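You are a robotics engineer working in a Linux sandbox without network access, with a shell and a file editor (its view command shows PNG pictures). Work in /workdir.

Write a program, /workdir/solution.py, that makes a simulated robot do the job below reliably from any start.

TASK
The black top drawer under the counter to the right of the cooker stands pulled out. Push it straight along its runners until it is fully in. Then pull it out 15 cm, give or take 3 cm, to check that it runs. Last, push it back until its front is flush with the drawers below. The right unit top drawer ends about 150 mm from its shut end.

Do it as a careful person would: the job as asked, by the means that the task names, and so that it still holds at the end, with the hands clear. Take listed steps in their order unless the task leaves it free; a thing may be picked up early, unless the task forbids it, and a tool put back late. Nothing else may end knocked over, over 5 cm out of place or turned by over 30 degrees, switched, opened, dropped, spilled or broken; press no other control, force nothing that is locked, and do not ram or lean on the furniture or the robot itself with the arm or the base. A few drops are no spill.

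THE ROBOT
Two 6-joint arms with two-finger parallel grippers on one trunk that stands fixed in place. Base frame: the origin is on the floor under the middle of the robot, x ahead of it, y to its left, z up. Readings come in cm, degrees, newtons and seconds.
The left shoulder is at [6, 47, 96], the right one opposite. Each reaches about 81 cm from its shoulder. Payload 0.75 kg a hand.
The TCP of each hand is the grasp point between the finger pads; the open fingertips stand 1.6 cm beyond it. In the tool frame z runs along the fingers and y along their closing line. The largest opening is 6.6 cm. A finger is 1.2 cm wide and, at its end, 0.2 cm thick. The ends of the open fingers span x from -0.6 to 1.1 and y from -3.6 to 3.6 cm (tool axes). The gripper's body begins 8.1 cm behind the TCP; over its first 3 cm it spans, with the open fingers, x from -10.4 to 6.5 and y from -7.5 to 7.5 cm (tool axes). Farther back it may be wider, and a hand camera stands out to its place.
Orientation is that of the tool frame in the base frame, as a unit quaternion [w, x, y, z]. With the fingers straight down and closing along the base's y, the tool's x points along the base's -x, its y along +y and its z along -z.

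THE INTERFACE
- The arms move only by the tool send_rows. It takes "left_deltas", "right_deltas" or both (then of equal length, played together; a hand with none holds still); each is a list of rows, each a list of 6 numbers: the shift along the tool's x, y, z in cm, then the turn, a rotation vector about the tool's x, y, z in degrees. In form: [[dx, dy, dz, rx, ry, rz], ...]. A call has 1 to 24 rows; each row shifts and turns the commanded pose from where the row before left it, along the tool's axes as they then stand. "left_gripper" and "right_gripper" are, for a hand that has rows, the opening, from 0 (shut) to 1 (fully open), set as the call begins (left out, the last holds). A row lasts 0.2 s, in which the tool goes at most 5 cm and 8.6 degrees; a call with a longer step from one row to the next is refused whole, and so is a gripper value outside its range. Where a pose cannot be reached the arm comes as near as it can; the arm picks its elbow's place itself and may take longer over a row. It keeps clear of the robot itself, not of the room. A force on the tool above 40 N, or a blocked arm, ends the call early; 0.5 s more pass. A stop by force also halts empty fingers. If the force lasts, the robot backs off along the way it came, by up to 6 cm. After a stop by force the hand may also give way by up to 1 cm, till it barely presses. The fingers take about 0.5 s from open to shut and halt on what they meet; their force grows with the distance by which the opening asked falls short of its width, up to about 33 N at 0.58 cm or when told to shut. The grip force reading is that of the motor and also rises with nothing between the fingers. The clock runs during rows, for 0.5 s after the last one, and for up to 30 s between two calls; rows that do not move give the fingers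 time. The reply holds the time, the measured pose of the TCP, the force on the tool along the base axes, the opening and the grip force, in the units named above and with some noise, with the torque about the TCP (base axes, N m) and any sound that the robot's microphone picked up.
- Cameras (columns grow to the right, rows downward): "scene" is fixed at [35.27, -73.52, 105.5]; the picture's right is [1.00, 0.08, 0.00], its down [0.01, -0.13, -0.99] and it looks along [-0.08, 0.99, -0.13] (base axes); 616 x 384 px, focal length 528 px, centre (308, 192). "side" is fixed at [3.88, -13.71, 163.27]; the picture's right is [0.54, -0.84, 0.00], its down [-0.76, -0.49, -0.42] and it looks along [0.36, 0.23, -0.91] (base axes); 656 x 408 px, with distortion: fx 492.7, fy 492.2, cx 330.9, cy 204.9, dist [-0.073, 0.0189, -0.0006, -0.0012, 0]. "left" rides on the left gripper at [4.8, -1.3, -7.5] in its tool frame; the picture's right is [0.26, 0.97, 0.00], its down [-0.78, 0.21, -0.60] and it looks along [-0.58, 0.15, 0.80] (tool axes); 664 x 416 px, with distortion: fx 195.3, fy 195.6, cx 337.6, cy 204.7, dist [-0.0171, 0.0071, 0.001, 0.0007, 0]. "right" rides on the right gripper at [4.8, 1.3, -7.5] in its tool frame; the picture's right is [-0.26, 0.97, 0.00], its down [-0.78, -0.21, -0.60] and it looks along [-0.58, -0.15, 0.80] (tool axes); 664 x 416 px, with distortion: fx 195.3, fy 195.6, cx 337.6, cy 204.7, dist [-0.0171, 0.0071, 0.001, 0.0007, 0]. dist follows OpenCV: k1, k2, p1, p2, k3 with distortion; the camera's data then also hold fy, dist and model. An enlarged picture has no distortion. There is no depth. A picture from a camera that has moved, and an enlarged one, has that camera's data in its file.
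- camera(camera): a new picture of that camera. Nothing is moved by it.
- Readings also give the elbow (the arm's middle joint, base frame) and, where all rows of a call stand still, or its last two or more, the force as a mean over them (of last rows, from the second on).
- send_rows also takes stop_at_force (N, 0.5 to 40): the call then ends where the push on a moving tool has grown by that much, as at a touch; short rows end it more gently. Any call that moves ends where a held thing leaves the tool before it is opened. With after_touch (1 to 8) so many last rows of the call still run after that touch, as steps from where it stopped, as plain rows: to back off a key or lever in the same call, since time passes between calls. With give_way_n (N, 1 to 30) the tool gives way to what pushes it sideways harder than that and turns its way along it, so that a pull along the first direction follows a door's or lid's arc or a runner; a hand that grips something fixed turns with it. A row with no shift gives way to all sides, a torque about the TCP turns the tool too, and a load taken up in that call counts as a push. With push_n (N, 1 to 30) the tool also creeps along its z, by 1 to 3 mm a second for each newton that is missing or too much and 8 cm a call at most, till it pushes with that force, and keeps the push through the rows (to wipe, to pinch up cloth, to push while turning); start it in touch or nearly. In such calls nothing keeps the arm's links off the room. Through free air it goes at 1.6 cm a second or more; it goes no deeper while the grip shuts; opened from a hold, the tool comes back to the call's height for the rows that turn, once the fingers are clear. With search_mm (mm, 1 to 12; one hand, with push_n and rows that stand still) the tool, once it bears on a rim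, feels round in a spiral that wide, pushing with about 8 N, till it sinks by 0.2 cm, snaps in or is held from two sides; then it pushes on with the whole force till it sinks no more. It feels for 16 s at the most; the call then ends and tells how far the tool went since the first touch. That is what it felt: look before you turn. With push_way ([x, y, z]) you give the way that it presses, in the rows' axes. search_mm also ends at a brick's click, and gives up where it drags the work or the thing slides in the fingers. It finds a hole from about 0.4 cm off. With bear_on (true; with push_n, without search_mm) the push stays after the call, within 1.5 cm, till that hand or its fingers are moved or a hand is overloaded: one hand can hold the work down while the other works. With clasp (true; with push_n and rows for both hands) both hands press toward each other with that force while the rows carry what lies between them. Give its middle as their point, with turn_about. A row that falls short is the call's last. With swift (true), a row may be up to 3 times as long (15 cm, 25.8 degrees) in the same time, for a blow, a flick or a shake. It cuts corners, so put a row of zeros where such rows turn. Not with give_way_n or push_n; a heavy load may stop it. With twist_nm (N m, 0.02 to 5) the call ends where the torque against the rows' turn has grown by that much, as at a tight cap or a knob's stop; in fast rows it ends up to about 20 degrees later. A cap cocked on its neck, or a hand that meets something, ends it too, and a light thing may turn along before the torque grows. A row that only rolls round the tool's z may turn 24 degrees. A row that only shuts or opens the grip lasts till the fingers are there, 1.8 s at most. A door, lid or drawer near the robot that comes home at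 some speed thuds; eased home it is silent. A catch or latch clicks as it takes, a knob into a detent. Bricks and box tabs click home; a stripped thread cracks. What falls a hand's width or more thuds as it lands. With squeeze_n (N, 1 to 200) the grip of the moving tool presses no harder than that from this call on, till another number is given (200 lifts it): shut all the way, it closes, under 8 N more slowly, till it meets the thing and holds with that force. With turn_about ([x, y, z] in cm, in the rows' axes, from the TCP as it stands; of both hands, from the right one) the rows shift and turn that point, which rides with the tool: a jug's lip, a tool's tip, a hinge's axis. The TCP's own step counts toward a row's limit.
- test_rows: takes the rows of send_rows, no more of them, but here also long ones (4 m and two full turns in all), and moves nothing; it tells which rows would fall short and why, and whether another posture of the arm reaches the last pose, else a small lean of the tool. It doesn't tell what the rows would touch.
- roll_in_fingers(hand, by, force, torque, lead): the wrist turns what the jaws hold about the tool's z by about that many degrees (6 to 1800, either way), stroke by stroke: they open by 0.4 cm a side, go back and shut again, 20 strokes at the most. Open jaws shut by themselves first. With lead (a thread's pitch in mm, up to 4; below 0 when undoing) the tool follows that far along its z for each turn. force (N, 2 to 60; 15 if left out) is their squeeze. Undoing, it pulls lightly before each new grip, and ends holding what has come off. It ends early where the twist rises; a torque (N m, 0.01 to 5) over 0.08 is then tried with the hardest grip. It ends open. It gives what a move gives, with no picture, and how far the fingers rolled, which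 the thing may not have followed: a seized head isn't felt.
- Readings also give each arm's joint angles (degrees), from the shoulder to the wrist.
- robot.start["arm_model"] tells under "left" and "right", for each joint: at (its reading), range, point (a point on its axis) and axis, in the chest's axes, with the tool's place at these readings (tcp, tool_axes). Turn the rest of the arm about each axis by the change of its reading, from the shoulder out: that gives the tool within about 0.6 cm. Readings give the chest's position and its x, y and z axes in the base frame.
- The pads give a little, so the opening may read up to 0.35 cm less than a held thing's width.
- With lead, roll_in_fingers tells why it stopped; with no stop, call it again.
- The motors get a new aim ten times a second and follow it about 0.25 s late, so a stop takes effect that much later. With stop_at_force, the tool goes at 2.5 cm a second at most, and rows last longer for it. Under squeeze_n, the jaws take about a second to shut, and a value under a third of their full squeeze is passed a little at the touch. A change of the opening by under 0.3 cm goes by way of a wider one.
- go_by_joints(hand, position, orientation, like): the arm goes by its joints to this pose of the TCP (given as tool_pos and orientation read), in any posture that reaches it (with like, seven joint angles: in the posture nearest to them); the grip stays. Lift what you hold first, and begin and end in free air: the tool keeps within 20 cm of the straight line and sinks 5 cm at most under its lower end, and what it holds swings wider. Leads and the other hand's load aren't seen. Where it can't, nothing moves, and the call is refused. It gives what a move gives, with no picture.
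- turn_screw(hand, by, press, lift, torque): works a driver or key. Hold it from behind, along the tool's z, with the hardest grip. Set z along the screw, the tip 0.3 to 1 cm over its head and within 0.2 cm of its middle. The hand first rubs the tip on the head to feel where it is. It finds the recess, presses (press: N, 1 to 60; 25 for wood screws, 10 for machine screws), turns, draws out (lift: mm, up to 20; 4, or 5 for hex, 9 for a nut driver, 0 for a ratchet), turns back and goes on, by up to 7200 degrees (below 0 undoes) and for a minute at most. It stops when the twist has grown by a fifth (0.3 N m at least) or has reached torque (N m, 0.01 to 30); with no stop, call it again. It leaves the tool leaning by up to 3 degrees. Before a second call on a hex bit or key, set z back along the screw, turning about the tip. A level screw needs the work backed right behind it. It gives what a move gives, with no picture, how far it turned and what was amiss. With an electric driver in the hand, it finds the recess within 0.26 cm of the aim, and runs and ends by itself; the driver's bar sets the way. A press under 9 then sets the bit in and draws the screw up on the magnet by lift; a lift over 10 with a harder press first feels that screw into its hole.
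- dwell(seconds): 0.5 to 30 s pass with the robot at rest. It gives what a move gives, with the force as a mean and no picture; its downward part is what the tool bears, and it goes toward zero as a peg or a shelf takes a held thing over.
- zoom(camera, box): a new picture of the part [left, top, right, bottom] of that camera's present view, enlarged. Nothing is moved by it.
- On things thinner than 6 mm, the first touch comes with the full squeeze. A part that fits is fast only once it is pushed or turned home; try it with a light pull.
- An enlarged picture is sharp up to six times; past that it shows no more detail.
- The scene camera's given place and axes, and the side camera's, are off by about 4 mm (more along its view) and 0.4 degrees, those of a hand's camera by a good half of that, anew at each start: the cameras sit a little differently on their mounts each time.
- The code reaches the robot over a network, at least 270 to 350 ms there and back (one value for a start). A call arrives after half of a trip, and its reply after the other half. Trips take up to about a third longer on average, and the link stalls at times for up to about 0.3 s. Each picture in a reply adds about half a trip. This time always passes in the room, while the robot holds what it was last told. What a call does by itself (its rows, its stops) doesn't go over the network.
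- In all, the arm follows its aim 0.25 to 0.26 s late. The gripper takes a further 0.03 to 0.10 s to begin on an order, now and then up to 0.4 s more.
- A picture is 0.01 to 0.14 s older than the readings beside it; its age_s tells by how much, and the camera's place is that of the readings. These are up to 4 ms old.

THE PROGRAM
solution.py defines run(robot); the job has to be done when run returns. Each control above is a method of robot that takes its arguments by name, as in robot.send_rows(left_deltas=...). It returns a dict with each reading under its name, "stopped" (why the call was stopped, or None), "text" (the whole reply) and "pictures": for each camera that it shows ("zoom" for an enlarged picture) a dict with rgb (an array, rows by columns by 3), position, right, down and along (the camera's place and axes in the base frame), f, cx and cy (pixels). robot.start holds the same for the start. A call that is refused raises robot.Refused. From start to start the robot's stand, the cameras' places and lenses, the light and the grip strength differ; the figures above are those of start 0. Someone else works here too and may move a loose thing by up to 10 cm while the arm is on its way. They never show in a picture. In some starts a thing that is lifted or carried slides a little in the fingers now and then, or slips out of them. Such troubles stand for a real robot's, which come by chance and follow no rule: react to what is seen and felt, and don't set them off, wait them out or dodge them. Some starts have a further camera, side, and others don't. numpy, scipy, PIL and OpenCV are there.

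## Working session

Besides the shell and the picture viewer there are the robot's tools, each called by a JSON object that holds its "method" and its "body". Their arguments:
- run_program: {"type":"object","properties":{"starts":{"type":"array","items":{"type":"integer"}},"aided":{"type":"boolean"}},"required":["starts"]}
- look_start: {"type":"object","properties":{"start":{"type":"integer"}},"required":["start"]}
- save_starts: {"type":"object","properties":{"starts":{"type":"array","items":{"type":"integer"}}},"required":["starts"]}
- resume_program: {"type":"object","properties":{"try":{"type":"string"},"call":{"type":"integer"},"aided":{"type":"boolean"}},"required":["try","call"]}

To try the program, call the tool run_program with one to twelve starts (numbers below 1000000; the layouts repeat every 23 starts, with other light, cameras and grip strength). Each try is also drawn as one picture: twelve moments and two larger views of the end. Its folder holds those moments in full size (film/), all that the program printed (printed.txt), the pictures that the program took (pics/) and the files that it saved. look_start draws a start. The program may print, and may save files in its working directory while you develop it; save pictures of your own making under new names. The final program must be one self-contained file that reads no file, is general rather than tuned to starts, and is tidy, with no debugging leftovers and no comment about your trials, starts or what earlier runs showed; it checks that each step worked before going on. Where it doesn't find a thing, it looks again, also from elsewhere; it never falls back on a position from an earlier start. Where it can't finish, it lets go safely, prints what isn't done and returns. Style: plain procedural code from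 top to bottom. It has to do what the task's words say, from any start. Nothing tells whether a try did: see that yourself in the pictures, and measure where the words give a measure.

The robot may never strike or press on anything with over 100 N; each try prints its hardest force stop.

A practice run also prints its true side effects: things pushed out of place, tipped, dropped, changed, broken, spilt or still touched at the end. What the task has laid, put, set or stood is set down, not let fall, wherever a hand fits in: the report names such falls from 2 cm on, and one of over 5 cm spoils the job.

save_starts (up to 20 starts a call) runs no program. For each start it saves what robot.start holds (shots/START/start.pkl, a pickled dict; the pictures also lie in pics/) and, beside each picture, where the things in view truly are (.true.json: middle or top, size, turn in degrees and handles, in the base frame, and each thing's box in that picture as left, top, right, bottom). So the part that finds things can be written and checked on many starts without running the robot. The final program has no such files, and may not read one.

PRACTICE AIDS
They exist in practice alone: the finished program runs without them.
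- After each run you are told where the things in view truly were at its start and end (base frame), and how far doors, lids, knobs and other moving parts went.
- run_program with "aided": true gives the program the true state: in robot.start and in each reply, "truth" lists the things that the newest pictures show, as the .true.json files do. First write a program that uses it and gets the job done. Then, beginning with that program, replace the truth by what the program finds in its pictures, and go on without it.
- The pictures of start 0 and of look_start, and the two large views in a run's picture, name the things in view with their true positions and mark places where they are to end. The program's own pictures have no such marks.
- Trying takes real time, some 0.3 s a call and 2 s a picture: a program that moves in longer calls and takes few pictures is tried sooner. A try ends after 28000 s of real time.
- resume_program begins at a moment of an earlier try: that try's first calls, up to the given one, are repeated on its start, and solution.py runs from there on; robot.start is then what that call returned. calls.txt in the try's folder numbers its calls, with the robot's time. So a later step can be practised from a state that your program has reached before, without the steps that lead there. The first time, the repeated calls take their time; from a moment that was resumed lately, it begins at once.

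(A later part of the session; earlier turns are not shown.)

```bash
cd /workdir && cat solution.py
```

```text
"""Push the top drawer fully in, pull it out 15 cm, and push it back flush.

The drawer is found by its steel bar handle, with the hand cameras. Shut fingertips push on the
front just above the bar; the pull is made with the bar in the grip. Lengths are in cm.
An arm is a dict: its hand's name, its commanded pose and the last reply. A bar's pose is its
middle and its heading, the angle from the base's x to the way in which the drawer shuts.
"""
from itertools import combinations

import cv2
import numpy as np
from scipy.optimize import least_squares
from scipy.spatial.transform import Rotation

SIDE = {"left": 1, "right": -1}

# The job.
PULL = 15.0
PULL_TOLERANCE = 2.0
FLUSH_TOLERANCE = 0.5
TRIES = 4

# The handle, and the heights at which that of a drawer under a counter may be.
BAR_LENGTH = 18.0
BAR_RADIUS = 0.6
BAR_STANDOFF = 3.5
BAR_HEIGHTS = (72, 90)

# The hand. A tilt is the fingers' angle from straight down toward the drawer, the slant their angle
# along the bar, both in degrees. Speeds are in cm/s and forces in N.
FINGERTIP = 1.6
GREATEST_LAG = 3.5
SLANT = 12
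GRIP_TILT = 55
GRIP_OPENING = 0.65
HELD_GAPS = (0.3, 1.8)
PUSH_HEIGHT = 2.5
PUSH_SPEED = 0.4
PUSH_FORCE = 24.0
LONGEST_STROKE = 45.0

# Views: x, sideways, z and tilt for the survey; distance and sideways shift from a bar for the
# rest. The lowest height for a view, against its x, keeps the hand over the robot's own table.
SURVEY_VIEWS = [(15, 15, 97, 36), (15, 24, 103, 30), (12, 20, 100, 40), (18, 22, 98, 42), (10, 14, 104, 34)]
FAR_VIEWS = [(20, 10), (17, 17), (24, 13), (19, 19), (22, 7), (26, 18)]
NEAR_VIEWS = [(11, 11), (7, 10), (14, 14), (9, 12)]
LOWEST_VIEW = ([28, 34], [89.5, 70])

# Unrolled pictures: pixels per radian, sideways reach per unit of range, dips below level.
SCALE = 260.0
SPAN = 2.8
DIPS = np.radians([-10, 115])


# ---------------------------------------------------------------- moving

def read_pose(reply, hand):
    w, x, y, z = reply[hand + "_orientation"]
    return np.array(reply[hand + "_tool_pos"], float), Rotation.from_quat([x, y, z, w]).as_matrix()


def where(arm):
    return read_pose(arm["reply"], arm["hand"])[0]


def drawer_axes(heading):
    """Columns: the way in along the runners, along the bar to the left, and up."""
    return Rotation.from_euler("z", heading).as_matrix()


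def work_attitude(hand, heading, tilt):
    """Fingers tilted toward the drawer and closing across the bar, the wrist on its own side."""
    side, tilt, slant = SIDE[hand], np.radians(tilt), np.radians(SLANT)
    y = side * np.array([np.cos(tilt), 0, np.sin(tilt)])
    z = np.array([np.cos(slant) * np.sin(tilt), -side * np.sin(slant), -np.cos(slant) * np.cos(tilt)])
    return drawer_axes(heading) @ np.column_stack([np.cross(y, z), y, z])


def survey_attitude(hand, tilt):
    """Fingers tilted forward and a little inward, with the camera's wide side level."""
    turn = Rotation.from_euler("yz", [180 - tilt, -20 * SIDE[hand]], degrees=True)
    return turn.as_matrix()


def send(robot, arm, rows, options):
    """Play rows. False if they were stopped or fell short; the commanded pose is then where the hand is."""
    hand = arm["hand"]
    arm["reply"] = reply = robot.send_rows(**{hand + "_deltas": rows}, **options)
    if reply["stopped"] or "out of reach" in reply["text"]:
        arm["aim"] = read_pose(reply, hand)
        return False
    return True


def move(robot, arm, position, attitude=None, speed=15.0, opening=None, stop=None):
    """Go straight to a pose at a speed in cm/s. False if the hand didn't get there."""
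    hand = arm["hand"]
    start, start_attitude = arm["aim"]
    position = np.array(position, float)
    attitude = start_attitude if attitude is None else attitude
    turn = Rotation.from_matrix(start_attitude.T @ attitude).as_rotvec()
    way, angle = np.linalg.norm(position - start), np.degrees(np.linalg.norm(turn))
    count = int(np.ceil(max(way / (0.2 * speed), angle / 7, 1)))
    rows = []
    for k in range(count):
        axes = start_attitude @ Rotation.from_rotvec(turn * k / count).as_matrix()
        rows.append((np.r_[axes.T @ (position - start), np.degrees(turn)] / count).tolist())
    options = {}
    if opening is not None:
        options[hand + "_gripper"] = opening
    if stop is not None:
        options["stop_at_force"] = float(stop)
    for k in range(0, count, 24):
        if not send(robot, arm, rows[k:k + 24], options):
            return False
    arrived = np.linalg.norm(where(arm) - position) < GREATEST_LAG
    arm["aim"] = (position, attitude) if arrived else read_pose(arm["reply"], hand)
    return arrived


def set_fingers(robot, arm, opening):
    """Set the opening and wait for the fingers."""
    send(robot, arm, [[0.0] * 6] * 5, {arm["hand"] + "_gripper": opening})


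def back_off(robot, arm):
    """Draw the hand back along its fingers, clear of what they touched."""
    position, attitude = arm["aim"]
    move(robot, arm, position - 5 * attitude[:, 2], speed=6)


def rise(robot, arm, height):
    """Lift the hand straight up to a height, unless it is about that high already."""
    x, y, z = arm["aim"][0]
    if z < height - 2:
        move(robot, arm, [x, y, height])


def park(robot, arm):
    """Bring the hand up and aside, over the robot's own table."""
    rise(robot, arm, 98)
    move(robot, arm, [20, 34 * SIDE[arm["hand"]], 110], survey_attitude(arm["hand"], 10), opening=1.0)


# ---------------------------------------------------------------- seeing

def sight(column, row):
    """The line of sight of a pixel of an unrolled picture, in the base frame."""
    dip = DIPS[0] + np.asarray(row) / SCALE
    return np.stack([np.cos(dip), SPAN - np.asarray(column) / SCALE, -np.sin(dip)], -1)


def unroll(picture):
    """Redraw a picture in grey on a cylinder round the base's y, where a bar is an even, level strip."""
    column, row = np.meshgrid(np.arange(2 * SPAN * SCALE), np.arange((DIPS[1] - DIPS[0]) * SCALE))
    ray = sight(column, row) @ np.array([picture["right"], picture["down"], picture["along"]]).T
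    depth = np.maximum(ray[..., 2], 0.2)
    a, b = ray[..., 0] / depth, ray[..., 1] / depth
    k1, k2, p1, p2, k3 = picture.get("dist", np.zeros(5))
    rr = a * a + b * b
    gain = 1 + rr * (k1 + rr * (k2 + rr * k3))
    x = picture["cx"] + picture["f"] * (a * gain + 2 * p1 * a * b + p2 * (rr + 2 * a * a))
    y = picture["cy"] + picture.get("fy", picture["f"]) * (b * gain + p1 * (rr + 2 * b * b) + 2 * p2 * a * b)
    grey = np.asarray(picture["rgb"], np.float32).mean(2)
    seen = (ray[..., 2] > 0.2) & (rr < 5) & (x > 1) & (y > 1) & (x < grey.shape[1] - 2) & (y < grey.shape[0] - 2)
    flat = cv2.remap(grey, x.astype(np.float32), y.astype(np.float32), cv2.INTER_LINEAR,
                     borderMode=cv2.BORDER_REPLICATE)
    return cv2.GaussianBlur(flat, (0, 0), 0.7), seen


def measure_strip(flat, seen, blob, left, top):
    """The columns and rows of a blob's two ends, if it is a whole, straight bar on a dark ground."""
    height, width = blob.shape
    upper, lower = blob.argmax(0), height - 1 - blob[::-1].argmax(0)
    thickness = np.median(lower - upper + 1)
    even = np.abs(lower - upper + 1 - thickness) <= max(1.5, 0.2 * thickness)
    if even.mean() < 0.6 or not 9 < width / thickness < 26:
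        return None
    columns, rows = left + np.flatnonzero(even), top + (upper + lower)[even] / 2
    line = np.polyfit(columns, rows, 1)
    if abs(line[0]) > 0.25 or np.std(rows - np.polyval(line, columns)) > 0.6 + 0.08 * thickness:
        return None

    margin = 6 + width // 12
    columns = np.arange(left - margin, left + width + margin)

    def profile(image, offsets):
        rows = np.polyval(line, columns) + np.asarray(offsets)[:, None]
        maps = np.broadcast_to(columns, rows.shape).astype(np.float32), rows.astype(np.float32)
        return cv2.remap(image.astype(np.float32), *maps, cv2.INTER_LINEAR).mean(0)

    core = profile(flat, np.linspace(-0.3, 0.3, 5) * thickness)
    bright = np.median(core[margin:-margin])
    above = profile(flat, -3 - thickness * np.array([0.7, 1.3, 2.0]))
    below = profile(flat, 3 + thickness * np.array([0.6, 0.9]))
    beyond = max(core[:margin - 4].mean(), core[4 - margin:].mean())
    if profile(seen, [0.0])[margin - 5:5 - margin].min() < 1:
        return None
    if max(np.percentile(above, 85), np.percentile(below, 65), beyond) > 0.55 * bright:
        return None

    ends = []
    for order in (slice(None), slice(None, None, -1)):
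        values, places = core[order], columns[order]
        half = (np.median(values[:margin - 4]) + np.median(values[margin + 3:margin + 4 + width // 10])) / 2
        k = 1 + np.argmax(values[1:] > half)
        ends.append(np.interp(half, values[k - 1:k + 1], places[k - 1:k + 1]))
    if ends[1] - ends[0] < 0.8 * width:
        return None
    return np.array(ends), np.polyval(line, ends)


def find_bars(picture):
    """The bar handles in a picture, highest first: the sight lines to their ends and their rough middles."""
    flat, seen = unroll(picture)
    ground = cv2.morphologyEx(np.where(seen, flat, 255).astype(np.float32), cv2.MORPH_OPEN, np.ones((41, 1)))
    ground = cv2.blur(ground, (5, 1))
    camera = np.array(picture["position"], float)
    bars = []
    for contrast in (24, 38, 60, 14):
        mask = ((flat - ground > contrast) & (ground < 100) & seen).astype(np.uint8)
        mask = cv2.morphologyEx(mask, cv2.MORPH_CLOSE, np.ones((3, 3)))
        count, labels, boxes, _ = cv2.connectedComponentsWithStats(mask)
        for label in range(1, count):
            left, top, width, height, area = boxes[label]
            if width < 45 or area < 2.5 * width:
                continue
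            strip = measure_strip(flat, seen, labels[top:top + height, left:left + width] == label, left, top)
            if strip is None:
                continue
            rays = sight(*strip)
            reach = BAR_LENGTH / (rays[0, 1] - rays[1, 1])
            middle = camera + reach * rays.mean(0) + BAR_RADIUS * rays.mean(0) * [1, 0, 1]
            if all(np.linalg.norm(middle - bar["middle"]) > 5 for bar in bars):
                rays /= np.linalg.norm(rays, axis=1)[:, None]
                bars.append({"rays": rays, "middle": middle, "camera": camera})
    return sorted(bars, key=lambda bar: -bar["middle"][2])


def look(robot, arm):
    """The bars that this hand's camera sees now."""
    picture = robot.camera(camera=arm["hand"])["pictures"][arm["hand"]]
    return [dict(bar, tcp=where(arm)) for bar in find_bars(picture)]


def fit_bars(groups):
    """Fit bars that lie one above the other; each group holds the sightings of one bar.

    The hand is truly turned by some degrees from its readings, so that turn is fitted too.
    Gives the bars' middles, their heading, and the misfit in degrees.
    """
    def middles(values):
        return [np.array([x, values[4], z]) for x, z in values[5:].reshape(-1, 2)]

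    def misfits(values):
        turn = Rotation.from_rotvec(values[:3]).as_matrix()
        along = drawer_axes(values[3])[:, 1]
        found = [values[:3] / 15, values[3:4] / 10]
        for middle, group in zip(middles(values), groups):
            for seen in group:
                offset = middle - seen["tcp"] - turn @ (seen["camera"] - seen["tcp"])
                across = offset - along * (offset @ along)
                face = offset - BAR_RADIUS * across / np.linalg.norm(across)
                ends = face + np.outer([0.5, -0.5], along) * BAR_LENGTH
                found.append((ends / np.linalg.norm(ends, axis=1)[:, None] - seen["rays"] @ turn.T).ravel())
        return np.concatenate(found)

    rough = np.array([group[-1]["middle"] for group in groups])
    fit = least_squares(misfits, np.r_[0, 0, 0, 0, rough[0, 1], rough[:, [0, 2]].ravel()], x_scale="jac")
    return middles(fit.x), fit.x[3], np.degrees(np.sqrt(np.mean(fit.fun[4:] ** 2)))


def survey(robot, arms, x, y, z, tilt):
    """Look ahead with both hands for the highest bar on a black front. Gives its rough middle, or None."""
    for arm in sorted(arms, key=lambda arm: abs(where(arm)[1]), reverse=True):
        hand = arm["hand"]
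        move(robot, arm, [x, SIDE[hand] * y, z], survey_attitude(hand, tilt), opening=1.0)
    found = []
    for arm in arms:
        middles = [seen["middle"] for seen in look(robot, arm)]
        found += [bar for bar in middles if 20 < bar[0] < 70 and BAR_HEIGHTS[0] < bar[2] < BAR_HEIGHTS[1]][:1]
    return np.mean(found, 0) if found and np.linalg.norm(found[0] - found[-1]) < 12 else None


def view_from(robot, arm, bar, heading, tilt, distance, shift):
    """Look at a bar between the open fingers, from a distance and shifted toward the arm's side."""
    hand, dip = arm["hand"], np.radians(85 - tilt)
    position = bar + drawer_axes(heading) @ [-distance * np.cos(dip), SIDE[hand] * shift, distance * np.sin(dip)]
    position[2] = max(position[2], np.interp(position[0], *LOWEST_VIEW))
    rise(robot, arm, position[2])
    move(robot, arm, position, work_attitude(hand, heading, tilt), opening=1.0)
    return look(robot, arm)


def sight_bar(robot, arm, bar, heading, view):
    """The sighting nearest to the expected bar, which may have run some way along the runners; or None."""
    tilt = np.interp(bar[0], [32, 38], [40, GRIP_TILT])
    sightings = view_from(robot, arm, bar, heading, tilt, *view)
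    strays = [np.linalg.norm((seen["middle"] - bar) @ drawer_axes(heading) / [24, 9, 7]) for seen in sightings]
    return sightings[np.argmin(strays)] if strays and min(strays) < 1 else None


def locate(robot, arm, bar, heading):
    """Measure a bar from afar and, once two views agree, from near. Gives its middle and heading, or None."""
    sightings = []
    for view in FAR_VIEWS:
        seen = sight_bar(robot, arm, bar, heading, view)
        if seen is not None:
            sightings = sightings[-1:] + [seen]
            (middle,), fitted, misfit = fit_bars([sightings])
            if len(sightings) == 2 and misfit < 0.6:
                break
    else:
        return None
    for view in NEAR_VIEWS:
        seen = sight_bar(robot, arm, middle, heading, view)
        if seen is not None and fit_bars([sightings + [seen]])[2] < 0.6:
            sightings.append(seen)
            (middle,), fitted, _ = fit_bars([sightings])
        if len(sightings) == 4:
            break
    return (middle, fitted) if len(sightings) > 2 else None


def find_drawer(robot, arms):
    """Find and measure the top drawer's bar. Gives the nearer arm and the bar's pose, or None."""
    for view in SURVEY_VIEWS:
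        bar = survey(robot, arms, *view)
        if bar is None:
            continue
        arm, idle = arms if bar[1] > 0 else arms[::-1]
        park(robot, idle)
        found = locate(robot, arm, bar, 0.0)
        if found is not None:
            return (arm, *found)
        park(robot, arm)
    return None


def stands_out(robot, arm, bar, heading):
    """How far the top bar stands out of the line of the two bars below it; None if they aren't all seen."""
    for view in [(24, 26, 13), (32, 28, 15), (20, 28, 17), (28, 24, 9)]:
        column = view_from(robot, arm, bar - [0, 0, 5], heading, *view)
        column = [seen for seen in column if seen["middle"][2] < bar[2] + 7 and abs(seen["middle"][1] - bar[1]) < 12]
        fits = [fit_bars([[seen] for seen in three]) for three in combinations(column, 3)]
        for (top, second, third), _, misfit in sorted(fits, key=lambda fit: fit[2]):
            if misfit < 0.3 and abs(top[2] - bar[2]) < 5 and second[2] - third[2] > 5:
                in_line = second + (second - third) * (top[2] - second[2]) / (second[2] - third[2])
                return in_line[0] - top[0]
    return None


# ---------------------------------------------------------------- working the drawer

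def push_pose(hand, bar, heading, depth, height):
    """The pose with the fingertips this far in from a bar and this far above it.

    The hand is steep near the robot's own table and flat farther on, to pass under the counter's edge.
    """
    tip = bar + drawer_axes(heading) @ [depth, 0, height]
    attitude = work_attitude(hand, heading, np.interp(tip[0], [31, 46], [36, 68]))
    return tip - FINGERTIP * attitude[:, 2], attitude


def push_to_stop(robot, arm, bar, heading):
    """Ease the drawer in with shut fingertips until it resists twice in one place. Gives the stroke, or None."""
    hand, axes = arm["hand"], drawer_axes(heading)
    if not (move(robot, arm, *push_pose(hand, bar, heading, -4, PUSH_HEIGHT + 4), opening=0.0)
            and move(robot, arm, *push_pose(hand, bar, heading, -1.5, PUSH_HEIGHT + 0.5), speed=6)):
        back_off(robot, arm)
        return None
    height = PUSH_HEIGHT - (where(arm) - arm["aim"][0])[2]
    depth, last_stop = 1.0, -np.inf
    move(robot, arm, *push_pose(hand, bar, heading, depth, height), speed=3, stop=PUSH_FORCE)
    while depth < LONGEST_STROKE:
        # The reading holds the joints' friction, so the stop is set above what it already shows.
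        stop = np.clip(PUSH_FORCE + np.dot(arm["reply"][hand + "_force"], axes[:, 0]), 8, PUSH_FORCE)
        depth += 4.5 * PUSH_SPEED
        if not move(robot, arm, *push_pose(hand, bar, heading, depth, height), speed=PUSH_SPEED, stop=stop):
            depth = (where(arm) + FINGERTIP * arm["aim"][1][:, 2] - bar) @ axes[:, 0]
            if depth - last_stop < 0.25:
                break
            last_stop = depth
    move(robot, arm, arm["aim"][0] + axes @ [-9, 0, 2], speed=8)
    return max(depth - BAR_STANDOFF, 0.0)


def push_home(robot, arm, bar, heading):
    """Push the drawer in until its bar is seen in line with those below. Gives the bar's middle as felt, or None."""
    for _ in range(TRIES):
        stroke = push_to_stop(robot, arm, bar, heading)
        if stroke is not None:
            bar = bar + drawer_axes(heading)[:, 0] * stroke
            out = stands_out(robot, arm, bar, heading)
            if out is not None and out < FLUSH_TOLERANCE:
                print(f"Pushed the drawer in to its stop; it is within {abs(out):.1f} cm of the drawers below.")
                return bar
        found = locate(robot, arm, bar, heading)
        if found is None:
            return None
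        bar, heading = found
    return None


def holds_bar(arm):
    return HELD_GAPS[0] < arm["reply"][arm["hand"] + "_opening"] < HELD_GAPS[1]


def take_bar(robot, arm, bar, heading):
    """Shut the fingers on the bar's middle. True if it is between them."""
    attitude = work_attitude(arm["hand"], heading, GRIP_TILT)
    goal = bar + 0.3 * attitude[:, 2]
    if not move(robot, arm, goal - 5 * attitude[:, 2], attitude, speed=8, opening=GRIP_OPENING):
        return False
    for short in (2.5, 0):
        lag = arm["aim"][0] - where(arm)
        if not move(robot, arm, goal - short * attitude[:, 2] + lag, speed=2.5, stop=16):
            break
    set_fingers(robot, arm, 0.0)
    return holds_bar(arm)


def let_go(robot, arm):
    """Ease the arm's strain, open the fingers, and draw them off the bar."""
    move(robot, arm, where(arm), speed=3)
    set_fingers(robot, arm, 0.55)
    back_off(robot, arm)


def slide(robot, arm, heading, distance):
    """Draw the held bar out along the runners by a distance. Gives the hand's travel."""
    outward = -drawer_axes(heading)[:, 0]
    start, travel = where(arm), 0.0
    for _ in range(3):
        free = move(robot, arm, arm["aim"][0] + (distance - travel) * outward, speed=3.5)
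        travel = (where(arm) - start) @ outward
        if not free or not holds_bar(arm) or abs(distance - travel) < 0.3:
            break
    return travel


def pull_out(robot, arm, bar, heading):
    """Pull the shut drawer out and let go. Gives the bar's pose and how far out it is seen, or None."""
    found = locate(robot, arm, bar, heading)
    if found is None:
        return None
    seen, heading = found
    inward = drawer_axes(heading)[:, 0]
    shut = seen + inward * ((bar - seen) @ inward) / 2  # the depth midway between what was seen and felt
    bar, out = shut, 0.0
    for _ in range(TRIES):
        if take_bar(robot, arm, bar, heading):
            bar = bar - inward * slide(robot, arm, heading, PULL - out)
        let_go(robot, arm)
        found = locate(robot, arm, bar, heading)
        if found is None:
            return None
        bar = found[0]
        out = (shut - bar) @ inward
        print(f"Pulled on the drawer; it stands {out:.1f} cm from its shut end.")
        if out > PULL - PULL_TOLERANCE:
            break
    return bar, heading, out


def do_job(robot, arms):
    """The steps in their order. Gives what is left undone, or None."""
    found = find_drawer(robot, arms)
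    if found is None:
        return "the drawer's handle was not found, so the drawer was neither shut nor pulled out"
    arm, bar, heading = found

    for _ in range(2):
        bar = push_home(robot, arm, bar, heading)
        if bar is None:
            return "the drawer was not seen fully in, so it was not pulled out and pushed back"
        found = pull_out(robot, arm, bar, heading)
        if found is None:
            return "the handle was lost from sight, so the pull was not measured and the drawer not pushed back"
        bar, heading, out = found
        if abs(out - PULL) < PULL_TOLERANCE:
            break
    else:
        return f"the drawer could not be pulled out by {PULL:.0f} cm, so it was not pushed back"

    if push_home(robot, arm, bar, heading) is None:
        return "the drawer was not seen flush with the drawers below at the end"
    return None


def run(robot):
    arms = [{"hand": hand, "aim": read_pose(robot.start, hand), "reply": robot.start} for hand in SIDE]
    try:
        undone = do_job(robot, arms)
    except robot.Refused as refusal:
        undone = f"the steps not reported above, since a call was refused ({refusal})"
        for arm in arms:
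            let_go(robot, arm)
    for arm in arms:
        park(robot, arm)
    print(f"Not done: {undone}." if undone else "Done: the drawer ran in, out and in again, and is flush.")
```

View /workdir/runs/014_start151/film.png

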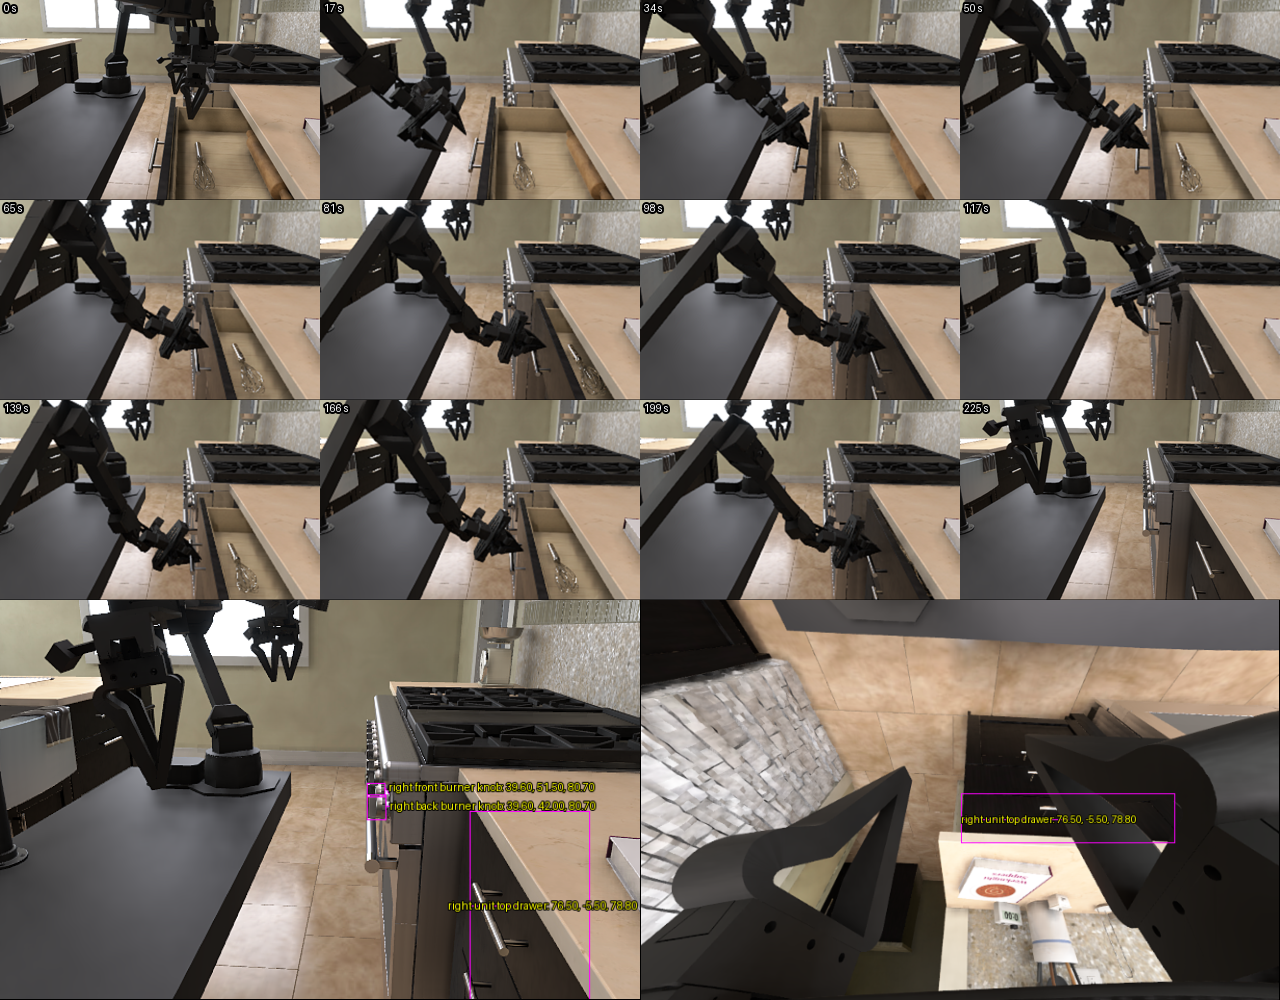

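```bash
cd /workdir && for d in runs/014_*; do echo "== $d"; cat $d/printed.txt; wc -l < $d/calls.txt; done; ls start0/pics
```

```text
== runs/014_start115
Pushed the drawer in to its stop; it is within 0.0 cm of the drawers below.
Pulled on the drawer; it stands 14.8 cm from its shut end.
Pushed the drawer in to its stop; it is within 0.0 cm of the drawers below.
Done: the drawer ran in, out and in again, and is flush.
84
== runs/014_start116
Pushed the drawer in to its stop; it is within 0.1 cm of the drawers below.
Pulled on the drawer; it stands 14.8 cm from its shut end.
Pushed the drawer in to its stop; it is within 0.0 cm of the drawers below.
Done: the drawer ran in, out and in again, and is flush.
86
== runs/014_start130
Pushed the drawer in to its stop; it is within 0.0 cm of the drawers below.
Pulled on the drawer; it stands 15.1 cm from its shut end.
Pushed the drawer in to its stop; it is within 0.1 cm of the drawers below.
Done: the drawer ran in, out and in again, and is flush.
84
== runs/014_start131
Pushed the drawer in to its stop; it is within 0.1 cm of the drawers below.
Pulled on the drawer; it stands 14.9 cm from its shut end.
Pushed the drawer in to its stop; it is within 0.1 cm of the drawers below.
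Done: the drawer ran in, out and in again, and is flush.
84
== runs/014_start132
Pushed the drawer in to its stop; it is within 0.0 cm of the drawers below.
Pulled on the drawer; it stands 15.0 cm from its shut end.
Pushed the drawer in to its stop; it is within 0.0 cm of the drawers below.
Done: the drawer ran in, out and in again, and is flush.
86
== runs/014_start133
Pushed the drawer in to its stop; it is within 0.3 cm of the drawers below.
Pulled on the drawer; it stands 14.9 cm from its shut end.
Pushed the drawer in to its stop; it is within 0.1 cm of the drawers below.
Done: the drawer ran in, out and in again, and is flush.
84
== runs/014_start134
Pushed the drawer in to its stop; it is within 0.0 cm of the drawers below.
Pulled on the drawer; it stands 14.9 cm from its shut end.
Pushed the drawer in to its stop; it is within 0.0 cm of the drawers below.
Done: the drawer ran in, out and in again, and is flush.
84
== runs/014_start135
Pushed the drawer in to its stop; it is within 0.0 cm of the drawers below.
Pulled on the drawer; it stands 15.0 cm from its shut end.
Pushed the drawer in to its stop; it is within 0.0 cm of the drawers below.
Done: the drawer ran in, out and in again, and is flush.
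84
== runs/014_start136
Pushed the drawer in to its stop; it is within 0.0 cm of the drawers below.
Pulled on the drawer; it stands 15.0 cm from its shut end.
Pushed the drawer in to its stop; it is within 0.1 cm of the drawers below.
Done: the drawer ran in, out and in again, and is flush.
84
== runs/014_start137
Pushed the drawer in to its stop; it is within 0.1 cm of the drawers below.
Pulled on the drawer; it stands 14.9 cm from its shut end.
Pushed the drawer in to its stop; it is within 0.1 cm of the drawers below.
Done: the drawer ran in, out and in again, and is flush.
84
== runs/014_start145
Pushed the drawer in to its stop; it is within 0.1 cm of the drawers below.
Pulled on the drawer; it stands 14.8 cm from its shut end.
Pushed the drawer in to its stop; it is within 0.0 cm of the drawers below.
Done: the drawer ran in, out and in again, and is flush.
84
== runs/014_start151
Pushed the drawer in to its stop; it is within 0.0 cm of the drawers below.
Pulled on the drawer; it stands 14.3 cm from its shut end.
Pushed the drawer in to its stop; it is within 0.0 cm of the drawers below.
Done: the drawer ran in, out and in again, and is flush.
83
000_left.json
000_left.png
000_right.json
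000_right.png
000_scene.json
000_scene.png
000_side.json
000_side.png
```

```bash
cd /workdir && printf 'def run(robot):\n    robot.dwell(seconds=0.5)\n' > solution.py && cat solution.py && for d in runs/014_*; do echo "$d $(awk '{printf "%s", ($4=="camera")?"c":"."}' $d/calls.txt)"; done
```

```text
def run(robot):
    robot.dwell(seconds=0.5)
runs/014_start115 ..cc..c.c.c.c.......................c.c.c.c.c...........c.c.c.c..................c..
runs/014_start116 ..cc..c.c.c.c.c.......................c.c.c.c.c...........c.c.c.c..................c..
runs/014_start130 ..cc..c.c.c.c.......................c.c.c.c.c...........c.c.c.c..................c..
runs/014_start131 ..cc..c.c.c.c.......................c.c.c.c.c...........c.c.c.c..................c..
runs/014_start132 ..cc..c.c.c.c.c.......................c.c.c.c.c...........c.c.c.c..................c..
runs/014_start133 ..cc..c.c.c.c.......................c.c.c.c.c...........c.c.c.c..................c..
runs/014_start134 ..cc..c.c.c.c.......................c.c.c.c.c...........c.c.c.c..................c..
runs/014_start135 ..cc..c.c.c.c.......................c.c.c.c.c...........c.c.c.c..................c..
runs/014_start136 ..cc..c.c.c.c.......................c.c.c.c.c...........c.c.c.c..................c..
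runs/014_start137 ..cc..c.c.c.c.......................c.c.c.c.c...........c.c.c.c..................c..
runs/014_start145 ..cc..c.c.c.c.......................c.c.c.c.c...........c.c.c.c..................c..
runs/014_start151 ..cc..c.c.c.c.......................c.c.c.c.c...........c.c.c.c.................c..
```

{"method": "resume_program", "body": {"try": "runs/014_start151", "call": 57}}

```text
start 151: the program ran to its end; ended at 151 s after 1 calls; force stops 0; side effects: none; picture: runs/015_start151/film.png
truly, at the start (base frame, cm): right unit top drawer middle [51.6, -5.5, 78.8], slid to 25.0 (shut 0.0, open 38.5); whisk middle [42.0, -5.0, 79.2], turned -90.0 degrees; rolling pin middle [60.0, -5.0, 79.3], turned -90.0 degrees; right back burner knob middle [39.6, 42.0, 80.7], turned to 0.0 degrees (shut 0.0, open 180.0); cookbook cover middle [76.5, -23.6, 94.9], turned to -0.0 degrees (shut 0.0, open 185.0); cookbook middle [76.5, -23.4, 93.5], turned -99.0 degrees
truly, at the end (base frame, cm): right unit top drawer middle [61.9, -5.5, 78.8], slid to 14.72 (shut 0.0, open 38.5); whisk middle [52.3, -5.0, 79.2], turned -90.0 degrees; right back burner knob middle [39.6, 42.0, 80.7], turned to 0.0 degrees (shut 0.0, open 180.0); right front burner knob middle [39.6, 51.5, 80.7], turned to 0.0 degrees (shut 0.0, open 180.0)
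truly, parts that move: right unit top drawer slides from 0 (shut) to 385 (open) mm: 250 at the start, -0 to 250 on the way, 147.2 at the end; right back burner knob turns from 0 (shut) to 180 (open) degrees: 0 at the start, 0 to 0 on the way, 0 at the end; cookbook cover turns from 0 (shut) to 185 (open) degrees: -0 at the start, -0 to -0 on the way, -0 at the end; right front burner knob turns from 0 (shut) to 180 (open) degrees: 0 at the start, 0 to 0 on the way, 0 at the end
```

{"method": "resume_program", "body": {"try": "runs/014_start115", "call": 57}}

```text
start 115: the program ran to its end; ended at 151 s after 1 calls; force stops 0; side effects: none; picture: runs/016_start115/film.png
truly, at the start (base frame, cm): right unit top drawer middle [51.6, 4.5, 78.8], slid to 25.0 (shut 0.0, open 38.5); whisk middle [42.0, 5.0, 79.2], turned -90.0 degrees; rolling pin middle [60.0, 5.0, 79.3], turned -90.0 degrees; cookbook cover middle [76.5, -13.6, 94.9], turned to -0.0 degrees (shut 0.0, open 185.0); cookbook middle [76.5, -13.4, 93.5], turned -99.0 degrees
truly, at the end (base frame, cm): right unit top drawer middle [61.6, 4.5, 78.8], slid to 15.02 (shut 0.0, open 38.5); whisk middle [52.0, 5.0, 79.2], turned -90.0 degrees
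truly, parts that move: right unit top drawer slides from 0 (shut) to 385 (open) mm: 250 at the start, -0 to 250 on the way, 150.2 at the end; cookbook cover turns from 0 (shut) to 185 (open) degrees: -0 at the start, -0 to -0 on the way, -0 at the end; right back burner knob turns from 0 (shut) to 180 (open) degrees: 0 at the start, 0 to 0 on the way, 0 at the end; right front burner knob turns from 0 (shut) to 180 (open) degrees: 0 at the start, 0 to 0 on the way, 0 at the end
```

{"method": "resume_program", "body": {"try": "runs/014_start116", "call": 59}}

```text
start 116: the program ran to its end; ended at 156 s after 1 calls; force stops 0; side effects: none; picture: runs/017_start116/film.png
truly, at the start (base frame, cm): right unit top drawer middle [51.6, -5.5, 78.8], slid to 25.0 (shut 0.0, open 38.5); whisk middle [42.0, -5.0, 79.2], turned -90.0 degrees; rolling pin middle [60.0, -5.0, 79.3], turned -90.0 degrees; cookbook cover middle [76.5, -23.6, 94.9], turned to -0.0 degrees (shut 0.0, open 185.0); right back burner knob middle [39.5, 42.0, 80.7], turned to 0.0 degrees (shut 0.0, open 180.0); cookbook middle [76.5, -23.4, 93.5], turned -99.0 degrees
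truly, at the end (base frame, cm): right unit top drawer middle [61.4, -5.5, 78.8], slid to 15.2 (shut 0.0, open 38.5); whisk middle [51.8, -5.0, 79.2], turned -90.0 degrees; right back burner knob middle [39.5, 42.0, 80.7], turned to 0.0 degrees (shut 0.0, open 180.0); right front burner knob middle [39.5, 51.5, 80.7], turned to 0.0 degrees (shut 0.0, open 180.0)
truly, parts that move: right unit top drawer slides from 0 (shut) to 385 (open) mm: 250 at the start, -0 to 250 on the way, 152 at the end; cookbook cover turns from 0 (shut) to 185 (open) degrees: -0 at the start, -0 to -0 on the way, -0 at the end; right back burner knob turns from 0 (shut) to 180 (open) degrees: 0 at the start, 0 to 0 on the way, 0 at the end; right front burner knob turns from 0 (shut) to 180 (open) degrees: 0 at the start, 0 to 0 on the way, 0 at the end
```

{"method": "resume_program", "body": {"try": "runs/014_start130", "call": 57}}

```text
start 130: the program ran to its end; ended at 150 s after 1 calls; force stops 0; side effects: none; picture: runs/018_start130/film.png
truly, at the start (base frame, cm): right unit top drawer middle [51.6, -0.5, 78.8], slid to 25.0 (shut 0.0, open 38.5); whisk middle [42.0, 0.0, 79.2], turned -90.0 degrees; rolling pin middle [60.0, 0.0, 79.3], turned -90.0 degrees; cookbook cover middle [76.5, -18.6, 94.9], turned to -0.0 degrees (shut 0.0, open 185.0); cookbook middle [76.5, -18.4, 93.5], turned -99.0 degrees
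truly, at the end (base frame, cm): right unit top drawer middle [61.1, -0.5, 78.8], slid to 15.49 (shut 0.0, open 38.5); whisk middle [51.5, 0.0, 79.2], turned -90.0 degrees; right back burner knob middle [39.6, 47.0, 80.7], turned to 0.0 degrees (shut 0.0, open 180.0); right front burner knob middle [39.6, 56.5, 80.7], turned to 0.0 degrees (shut 0.0, open 180.0)
truly, parts that move: right unit top drawer slides from 0 (shut) to 385 (open) mm: 250 at the start, -0 to 250 on the way, 154.9 at the end; cookbook cover turns from 0 (shut) to 185 (open) degrees: -0 at the start, -0 to -0 on the way, -0 at the end; right back burner knob turns from 0 (shut) to 180 (open) degrees: 0 at the start, 0 to 0 on the way, 0 at the end; right front burner knob turns from 0 (shut) to 180 (open) degrees: 0 at the start, 0 to 0 on the way, 0 at the end
```

{"method": "resume_program", "body": {"try": "runs/014_start131", "call": 57}}

```text
start 131: the program ran to its end; ended at 153 s after 1 calls; force stops 0; side effects: none; picture: runs/019_start131/film.png
truly, at the start (base frame, cm): right unit top drawer middle [51.6, -0.5, 78.8], slid to 25.0 (shut 0.0, open 38.5); whisk middle [42.0, 0.0, 79.2], turned -90.0 degrees; rolling pin middle [60.0, 0.0, 79.3], turned -90.0 degrees; cookbook cover middle [76.5, -18.6, 94.9], turned to -0.0 degrees (shut 0.0, open 185.0); cookbook middle [76.5, -18.4, 93.5], turned -99.0 degrees
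truly, at the end (base frame, cm): right unit top drawer middle [61.5, -0.5, 78.8], slid to 15.03 (shut 0.0, open 38.5); whisk middle [52.0, 0.0, 79.2], turned -90.0 degrees; right back burner knob middle [39.6, 47.0, 80.7], turned to 0.0 degrees (shut 0.0, open 180.0); right front burner knob middle [39.6, 56.5, 80.7], turned to 0.0 degrees (shut 0.0, open 180.0)
truly, parts that move: right unit top drawer slides from 0 (shut) to 385 (open) mm: 250 at the start, -0 to 250 on the way, 150.3 at the end; cookbook cover turns from 0 (shut) to 185 (open) degrees: -0 at the start, -0 to -0 on the way, -0 at the end; right back burner knob turns from 0 (shut) to 180 (open) degrees: 0 at the start, 0 to 0 on the way, 0 at the end; right front burner knob turns from 0 (shut) to 180 (open) degrees: 0 at the start, 0 to 0 on the way, 0 at the end; right unit middle drawer slides from 0 (shut) to 385 (open) mm: 0 at the start, 0 to 0 on the way, 0 at the end
```

{"method": "resume_program", "body": {"try": "runs/014_start132", "call": 59}}

```text
start 132: the program ran to its end; ended at 154 s after 1 calls; force stops 0; side effects: none; picture: runs/020_start132/film.png
truly, at the start (base frame, cm): right unit top drawer middle [51.6, -0.5, 78.8], slid to 25.0 (shut 0.0, open 38.5); whisk middle [42.0, 0.0, 79.2], turned -90.0 degrees; rolling pin middle [60.0, 0.0, 79.3], turned -90.0 degrees; cookbook cover middle [76.5, -18.6, 94.9], turned to -0.0 degrees (shut 0.0, open 185.0); cookbook middle [76.5, -18.4, 93.5], turned -99.0 degrees; right back burner knob middle [39.5, 47.0, 80.7], turned to 0.0 degrees (shut 0.0, open 180.0)
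truly, at the end (base frame, cm): right unit top drawer middle [61.3, -0.5, 78.8], slid to 15.31 (shut 0.0, open 38.5); whisk middle [51.7, 0.0, 79.2], turned -90.0 degrees; right back burner knob middle [39.5, 47.0, 80.7], turned to 0.0 degrees (shut 0.0, open 180.0); right front burner knob middle [39.5, 56.5, 80.7], turned to 0.0 degrees (shut 0.0, open 180.0)
truly, parts that move: right unit top drawer slides from 0 (shut) to 385 (open) mm: 250 at the start, -0 to 250 on the way, 153.1 at the end; cookbook cover turns from 0 (shut) to 185 (open) degrees: -0 at the start, -0 to -0 on the way, -0 at the end; right back burner knob turns from 0 (shut) to 180 (open) degrees: 0 at the start, 0 to 0 on the way, 0 at the end; right front burner knob turns from 0 (shut) to 180 (open) degrees: 0 at the start, 0 to 0 on the way, 0 at the end
```

{"method": "resume_program", "body": {"try": "runs/014_start133", "call": 57}}

```text
start 133: the program ran to its end; ended at 152 s after 1 calls; force stops 0; side effects: none; picture: runs/021_start133/film.png
truly, at the start (base frame, cm): right unit top drawer middle [51.6, -0.5, 78.8], slid to 25.0 (shut 0.0, open 38.5); whisk middle [42.0, 0.0, 79.2], turned -90.0 degrees; rolling pin middle [60.0, 0.0, 79.3], turned -90.0 degrees; cookbook cover middle [76.5, -18.6, 94.9], turned to -0.0 degrees (shut 0.0, open 185.0); cookbook middle [76.5, -18.4, 93.5], turned -99.0 degrees; right back burner knob middle [39.6, 47.0, 80.7], turned to 0.0 degrees (shut 0.0, open 180.0)
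truly, at the end (base frame, cm): right unit top drawer middle [61.3, -0.5, 78.8], slid to 15.23 (shut 0.0, open 38.5); whisk middle [51.8, 0.0, 79.2], turned -90.0 degrees
truly, parts that move: right unit top drawer slides from 0 (shut) to 385 (open) mm: 250 at the start, -0 to 250 on the way, 152.3 at the end; cookbook cover turns from 0 (shut) to 185 (open) degrees: -0 at the start, -0 to -0 on the way, -0 at the end; right back burner knob turns from 0 (shut) to 180 (open) degrees: 0 at the start, 0 to 0 on the way, 0 at the end; right front burner knob turns from 0 (shut) to 180 (open) degrees: 0 at the start, 0 to 0 on the way, 0 at the end
```

{"method": "resume_program", "body": {"try": "runs/014_start134", "call": 57}}

```text
start 134: the program ran to its end; ended at 155 s after 1 calls; force stops 0; side effects: none; picture: runs/022_start134/film.png
truly, at the start (base frame, cm): right unit top drawer middle [51.6, -0.5, 78.8], slid to 25.0 (shut 0.0, open 38.5); whisk middle [42.0, 0.0, 79.2], turned -90.0 degrees; rolling pin middle [60.0, 0.0, 79.3], turned -90.0 degrees; right back burner knob middle [39.6, 47.0, 80.7], turned to 0.0 degrees (shut 0.0, open 180.0); cookbook cover middle [76.5, -18.6, 94.9], turned to -0.0 degrees (shut 0.0, open 185.0); cookbook middle [76.5, -18.4, 93.5], turned -99.0 degrees; right front burner knob middle [39.6, 56.5, 80.7], turned to 0.0 degrees (shut 0.0, open 180.0)
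truly, at the end (base frame, cm): right unit top drawer middle [61.4, -0.5, 78.8], slid to 15.19 (shut 0.0, open 38.5); whisk middle [51.8, 0.0, 79.2], turned -90.0 degrees; right back burner knob middle [39.6, 47.0, 80.7], turned to 0.0 degrees (shut 0.0, open 180.0); right front burner knob middle [39.6, 56.5, 80.7], turned to 0.0 degrees (shut 0.0, open 180.0)
truly, parts that move: right unit top drawer slides from 0 (shut) to 385 (open) mm: 250 at the start, -0 to 250 on the way, 151.9 at the end; right back burner knob turns from 0 (shut) to 180 (open) degrees: 0 at the start, 0 to 0 on the way, 0 at the end; cookbook cover turns from 0 (shut) to 185 (open) degrees: -0 at the start, -0 to -0 on the way, -0 at the end; right front burner knob turns from 0 (shut) to 180 (open) degrees: 0 at the start, 0 to 0 on the way, 0 at the end
```

{"method": "resume_program", "body": {"try": "runs/014_start135", "call": 57}}

```text
start 135: the program ran to its end; ended at 151 s after 1 calls; force stops 0; side effects: none; picture: runs/023_start135/film.png
truly, at the start (base frame, cm): right unit top drawer middle [51.6, -0.5, 78.8], slid to 25.0 (shut 0.0, open 38.5); whisk middle [42.0, 0.0, 79.2], turned -90.0 degrees; right back burner knob middle [39.6, 47.0, 80.7], turned to 0.0 degrees (shut 0.0, open 180.0); rolling pin middle [60.0, 0.0, 79.3], turned -90.0 degrees; right front burner knob middle [39.6, 56.5, 80.7], turned to 0.0 degrees (shut 0.0, open 180.0); right front burner cap middle [63.5, 54.7, 94.0], turned -90.0 degrees
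truly, at the end (base frame, cm): right unit top drawer middle [61.4, -0.5, 78.8], slid to 15.17 (shut 0.0, open 38.5); whisk middle [51.8, 0.0, 79.2], turned -90.0 degrees; right back burner knob middle [39.6, 47.0, 80.7], turned to 0.0 degrees (shut 0.0, open 180.0); right front burner knob middle [39.6, 56.5, 80.7], turned to 0.0 degrees (shut 0.0, open 180.0)
truly, parts that move: right unit top drawer slides from 0 (shut) to 385 (open) mm: 250 at the start, -0 to 250 on the way, 151.7 at the end; right back burner knob turns from 0 (shut) to 180 (open) degrees: 0 at the start, 0 to 0 on the way, 0 at the end; right front burner knob turns from 0 (shut) to 180 (open) degrees: 0 at the start, 0 to 0 on the way, 0 at the end; right unit middle drawer slides from 0 (shut) to 385 (open) mm: 0 at the start, 0 to 0 on the way, 0 at the end; cookbook cover turns from 0 (shut) to 185 (open) degrees: -0 at the start, -0 to -0 on the way, -0 at the end
```

{"method": "resume_program", "body": {"try": "runs/014_start136", "call": 57}}

```text
start 136: the program ran to its end; ended at 153 s after 1 calls; force stops 0; side effects: none; picture: runs/024_start136/film.png
truly, at the start (base frame, cm): right unit top drawer middle [51.6, -0.5, 78.8], slid to 25.0 (shut 0.0, open 38.5); whisk middle [42.0, 0.0, 79.2], turned -90.0 degrees; rolling pin middle [60.0, 0.0, 79.3], turned -90.0 degrees; cookbook cover middle [76.5, -18.6, 94.9], turned to -0.0 degrees (shut 0.0, open 185.0); cookbook middle [76.5, -18.4, 93.5], turned -99.0 degrees
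truly, at the end (base frame, cm): right unit top drawer middle [61.4, -0.5, 78.8], slid to 15.18 (shut 0.0, open 38.5); whisk middle [51.8, 0.0, 79.2], turned -90.0 degrees; right back burner knob middle [39.6, 47.0, 80.7], turned to 0.0 degrees (shut 0.0, open 180.0); right front burner knob middle [39.6, 56.5, 80.7], turned to 0.0 degrees (shut 0.0, open 180.0)
truly, parts that move: right unit top drawer slides from 0 (shut) to 385 (open) mm: 250 at the start, -0 to 250 on the way, 151.8 at the end; cookbook cover turns from 0 (shut) to 185 (open) degrees: -0 at the start, -0 to -0 on the way, -0 at the end; right back burner knob turns from 0 (shut) to 180 (open) degrees: 0 at the start, 0 to 0 on the way, 0 at the end; right front burner knob turns from 0 (shut) to 180 (open) degrees: 0 at the start, 0 to 0 on the way, 0 at the end
```

{"method": "resume_program", "body": {"try": "runs/014_start137", "call": 57}}

```text
start 137: the program ran to its end; ended at 149 s after 1 calls; force stops 0; side effects: none; picture: runs/025_start137/film.png
truly, at the start (base frame, cm): right unit top drawer middle [51.6, -0.5, 78.8], slid to 25.0 (shut 0.0, open 38.5); whisk middle [42.0, 0.0, 79.2], turned -90.0 degrees; rolling pin middle [60.0, 0.0, 79.3], turned -90.0 degrees; right back burner knob middle [39.6, 47.0, 80.7], turned to 0.0 degrees (shut 0.0, open 180.0)
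truly, at the end (base frame, cm): right unit top drawer middle [61.4, -0.5, 78.8], slid to 15.14 (shut 0.0, open 38.5); whisk middle [51.9, 0.0, 79.2], turned -90.0 degrees; right back burner knob middle [39.6, 47.0, 80.7], turned to 0.0 degrees (shut 0.0, open 180.0); right front burner knob middle [39.6, 56.5, 80.7], turned to 0.0 degrees (shut 0.0, open 180.0)
truly, parts that move: right unit top drawer slides from 0 (shut) to 385 (open) mm: 250 at the start, -0 to 250 on the way, 151.4 at the end; right back burner knob turns from 0 (shut) to 180 (open) degrees: 0 at the start, 0 to 0 on the way, 0 at the end; right front burner knob turns from 0 (shut) to 180 (open) degrees: 0 at the start, 0 to 0 on the way, 0 at the end; cookbook cover turns from 0 (shut) to 185 (open) degrees: -0 at the start, -0 to -0 on the way, -0 at the end
```

{"method": "resume_program", "body": {"try": "runs/014_start145", "call": 57}}

```text
start 145: the program ran to its end; ended at 154 s after 1 calls; force stops 0; side effects: none; picture: runs/026_start145/film.png
truly, at the start (base frame, cm): right unit top drawer middle [51.6, -5.5, 78.8], slid to 25.0 (shut 0.0, open 38.5); whisk middle [42.0, -5.0, 79.2], turned -90.0 degrees; rolling pin middle [60.0, -5.0, 79.3], turned -90.0 degrees; right back burner knob middle [39.5, 42.0, 80.7], turned to 0.0 degrees (shut 0.0, open 180.0); cookbook cover middle [76.5, -23.6, 94.9], turned to -0.0 degrees (shut 0.0, open 185.0); cookbook middle [76.5, -23.4, 93.5], turned -99.0 degrees; right front burner knob middle [39.5, 51.5, 80.7], turned to 0.0 degrees (shut 0.0, open 180.0); right front burner cap middle [63.5, 49.7, 94.0], turned -90.0 degrees
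truly, at the end (base frame, cm): right unit top drawer middle [61.5, -5.5, 78.8], slid to 15.04 (shut 0.0, open 38.5); whisk middle [52.0, -5.0, 79.2], turned -90.0 degrees; right back burner knob middle [39.5, 42.0, 80.7], turned to 0.0 degrees (shut 0.0, open 180.0); right front burner knob middle [39.5, 51.5, 80.7], turned to 0.0 degrees (shut 0.0, open 180.0)
truly, parts that move: right unit top drawer slides from 0 (shut) to 385 (open) mm: 250 at the start, -0 to 250 on the way, 150.4 at the end; right back burner knob turns from 0 (shut) to 180 (open) degrees: 0 at the start, 0 to 0 on the way, 0 at the end; cookbook cover turns from 0 (shut) to 185 (open) degrees: -0 at the start, -0 to -0 on the way, -0 at the end; right front burner knob turns from 0 (shut) to 180 (open) degrees: 0 at the start, 0 to 0 on the way, 0 at the end
```

```bash
cd /workdir && cp dev/core.py solution.py && md5sum solution.py && ls runs | sed 's/.*_start//' | sort -n | uniq | tr '\n' ' '; echo; ls shots | sort -n | tr '\n' ' '; echo; python3 -c "
for s in [230,233,236,239,242,231,237,243,283,289,295,500]: print(s, s%23)"
```

```text
810f9e7a6139ad025b7ba7fc043d8de0  solution.py
0 1 2 3 4 5 6 8 9 10 11 12 13 14 115 116 130 131 132 133 134 135 136 137 145 151 
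0 1 2 3 4 5 6 7 8 9 10 11 12 13 14 15 16 17 18 19 20 21 22 
230 0
233 3
236 6
239 9
242 12
231 1
237 7
243 13
283 7
289 13
295 19
500 17
```

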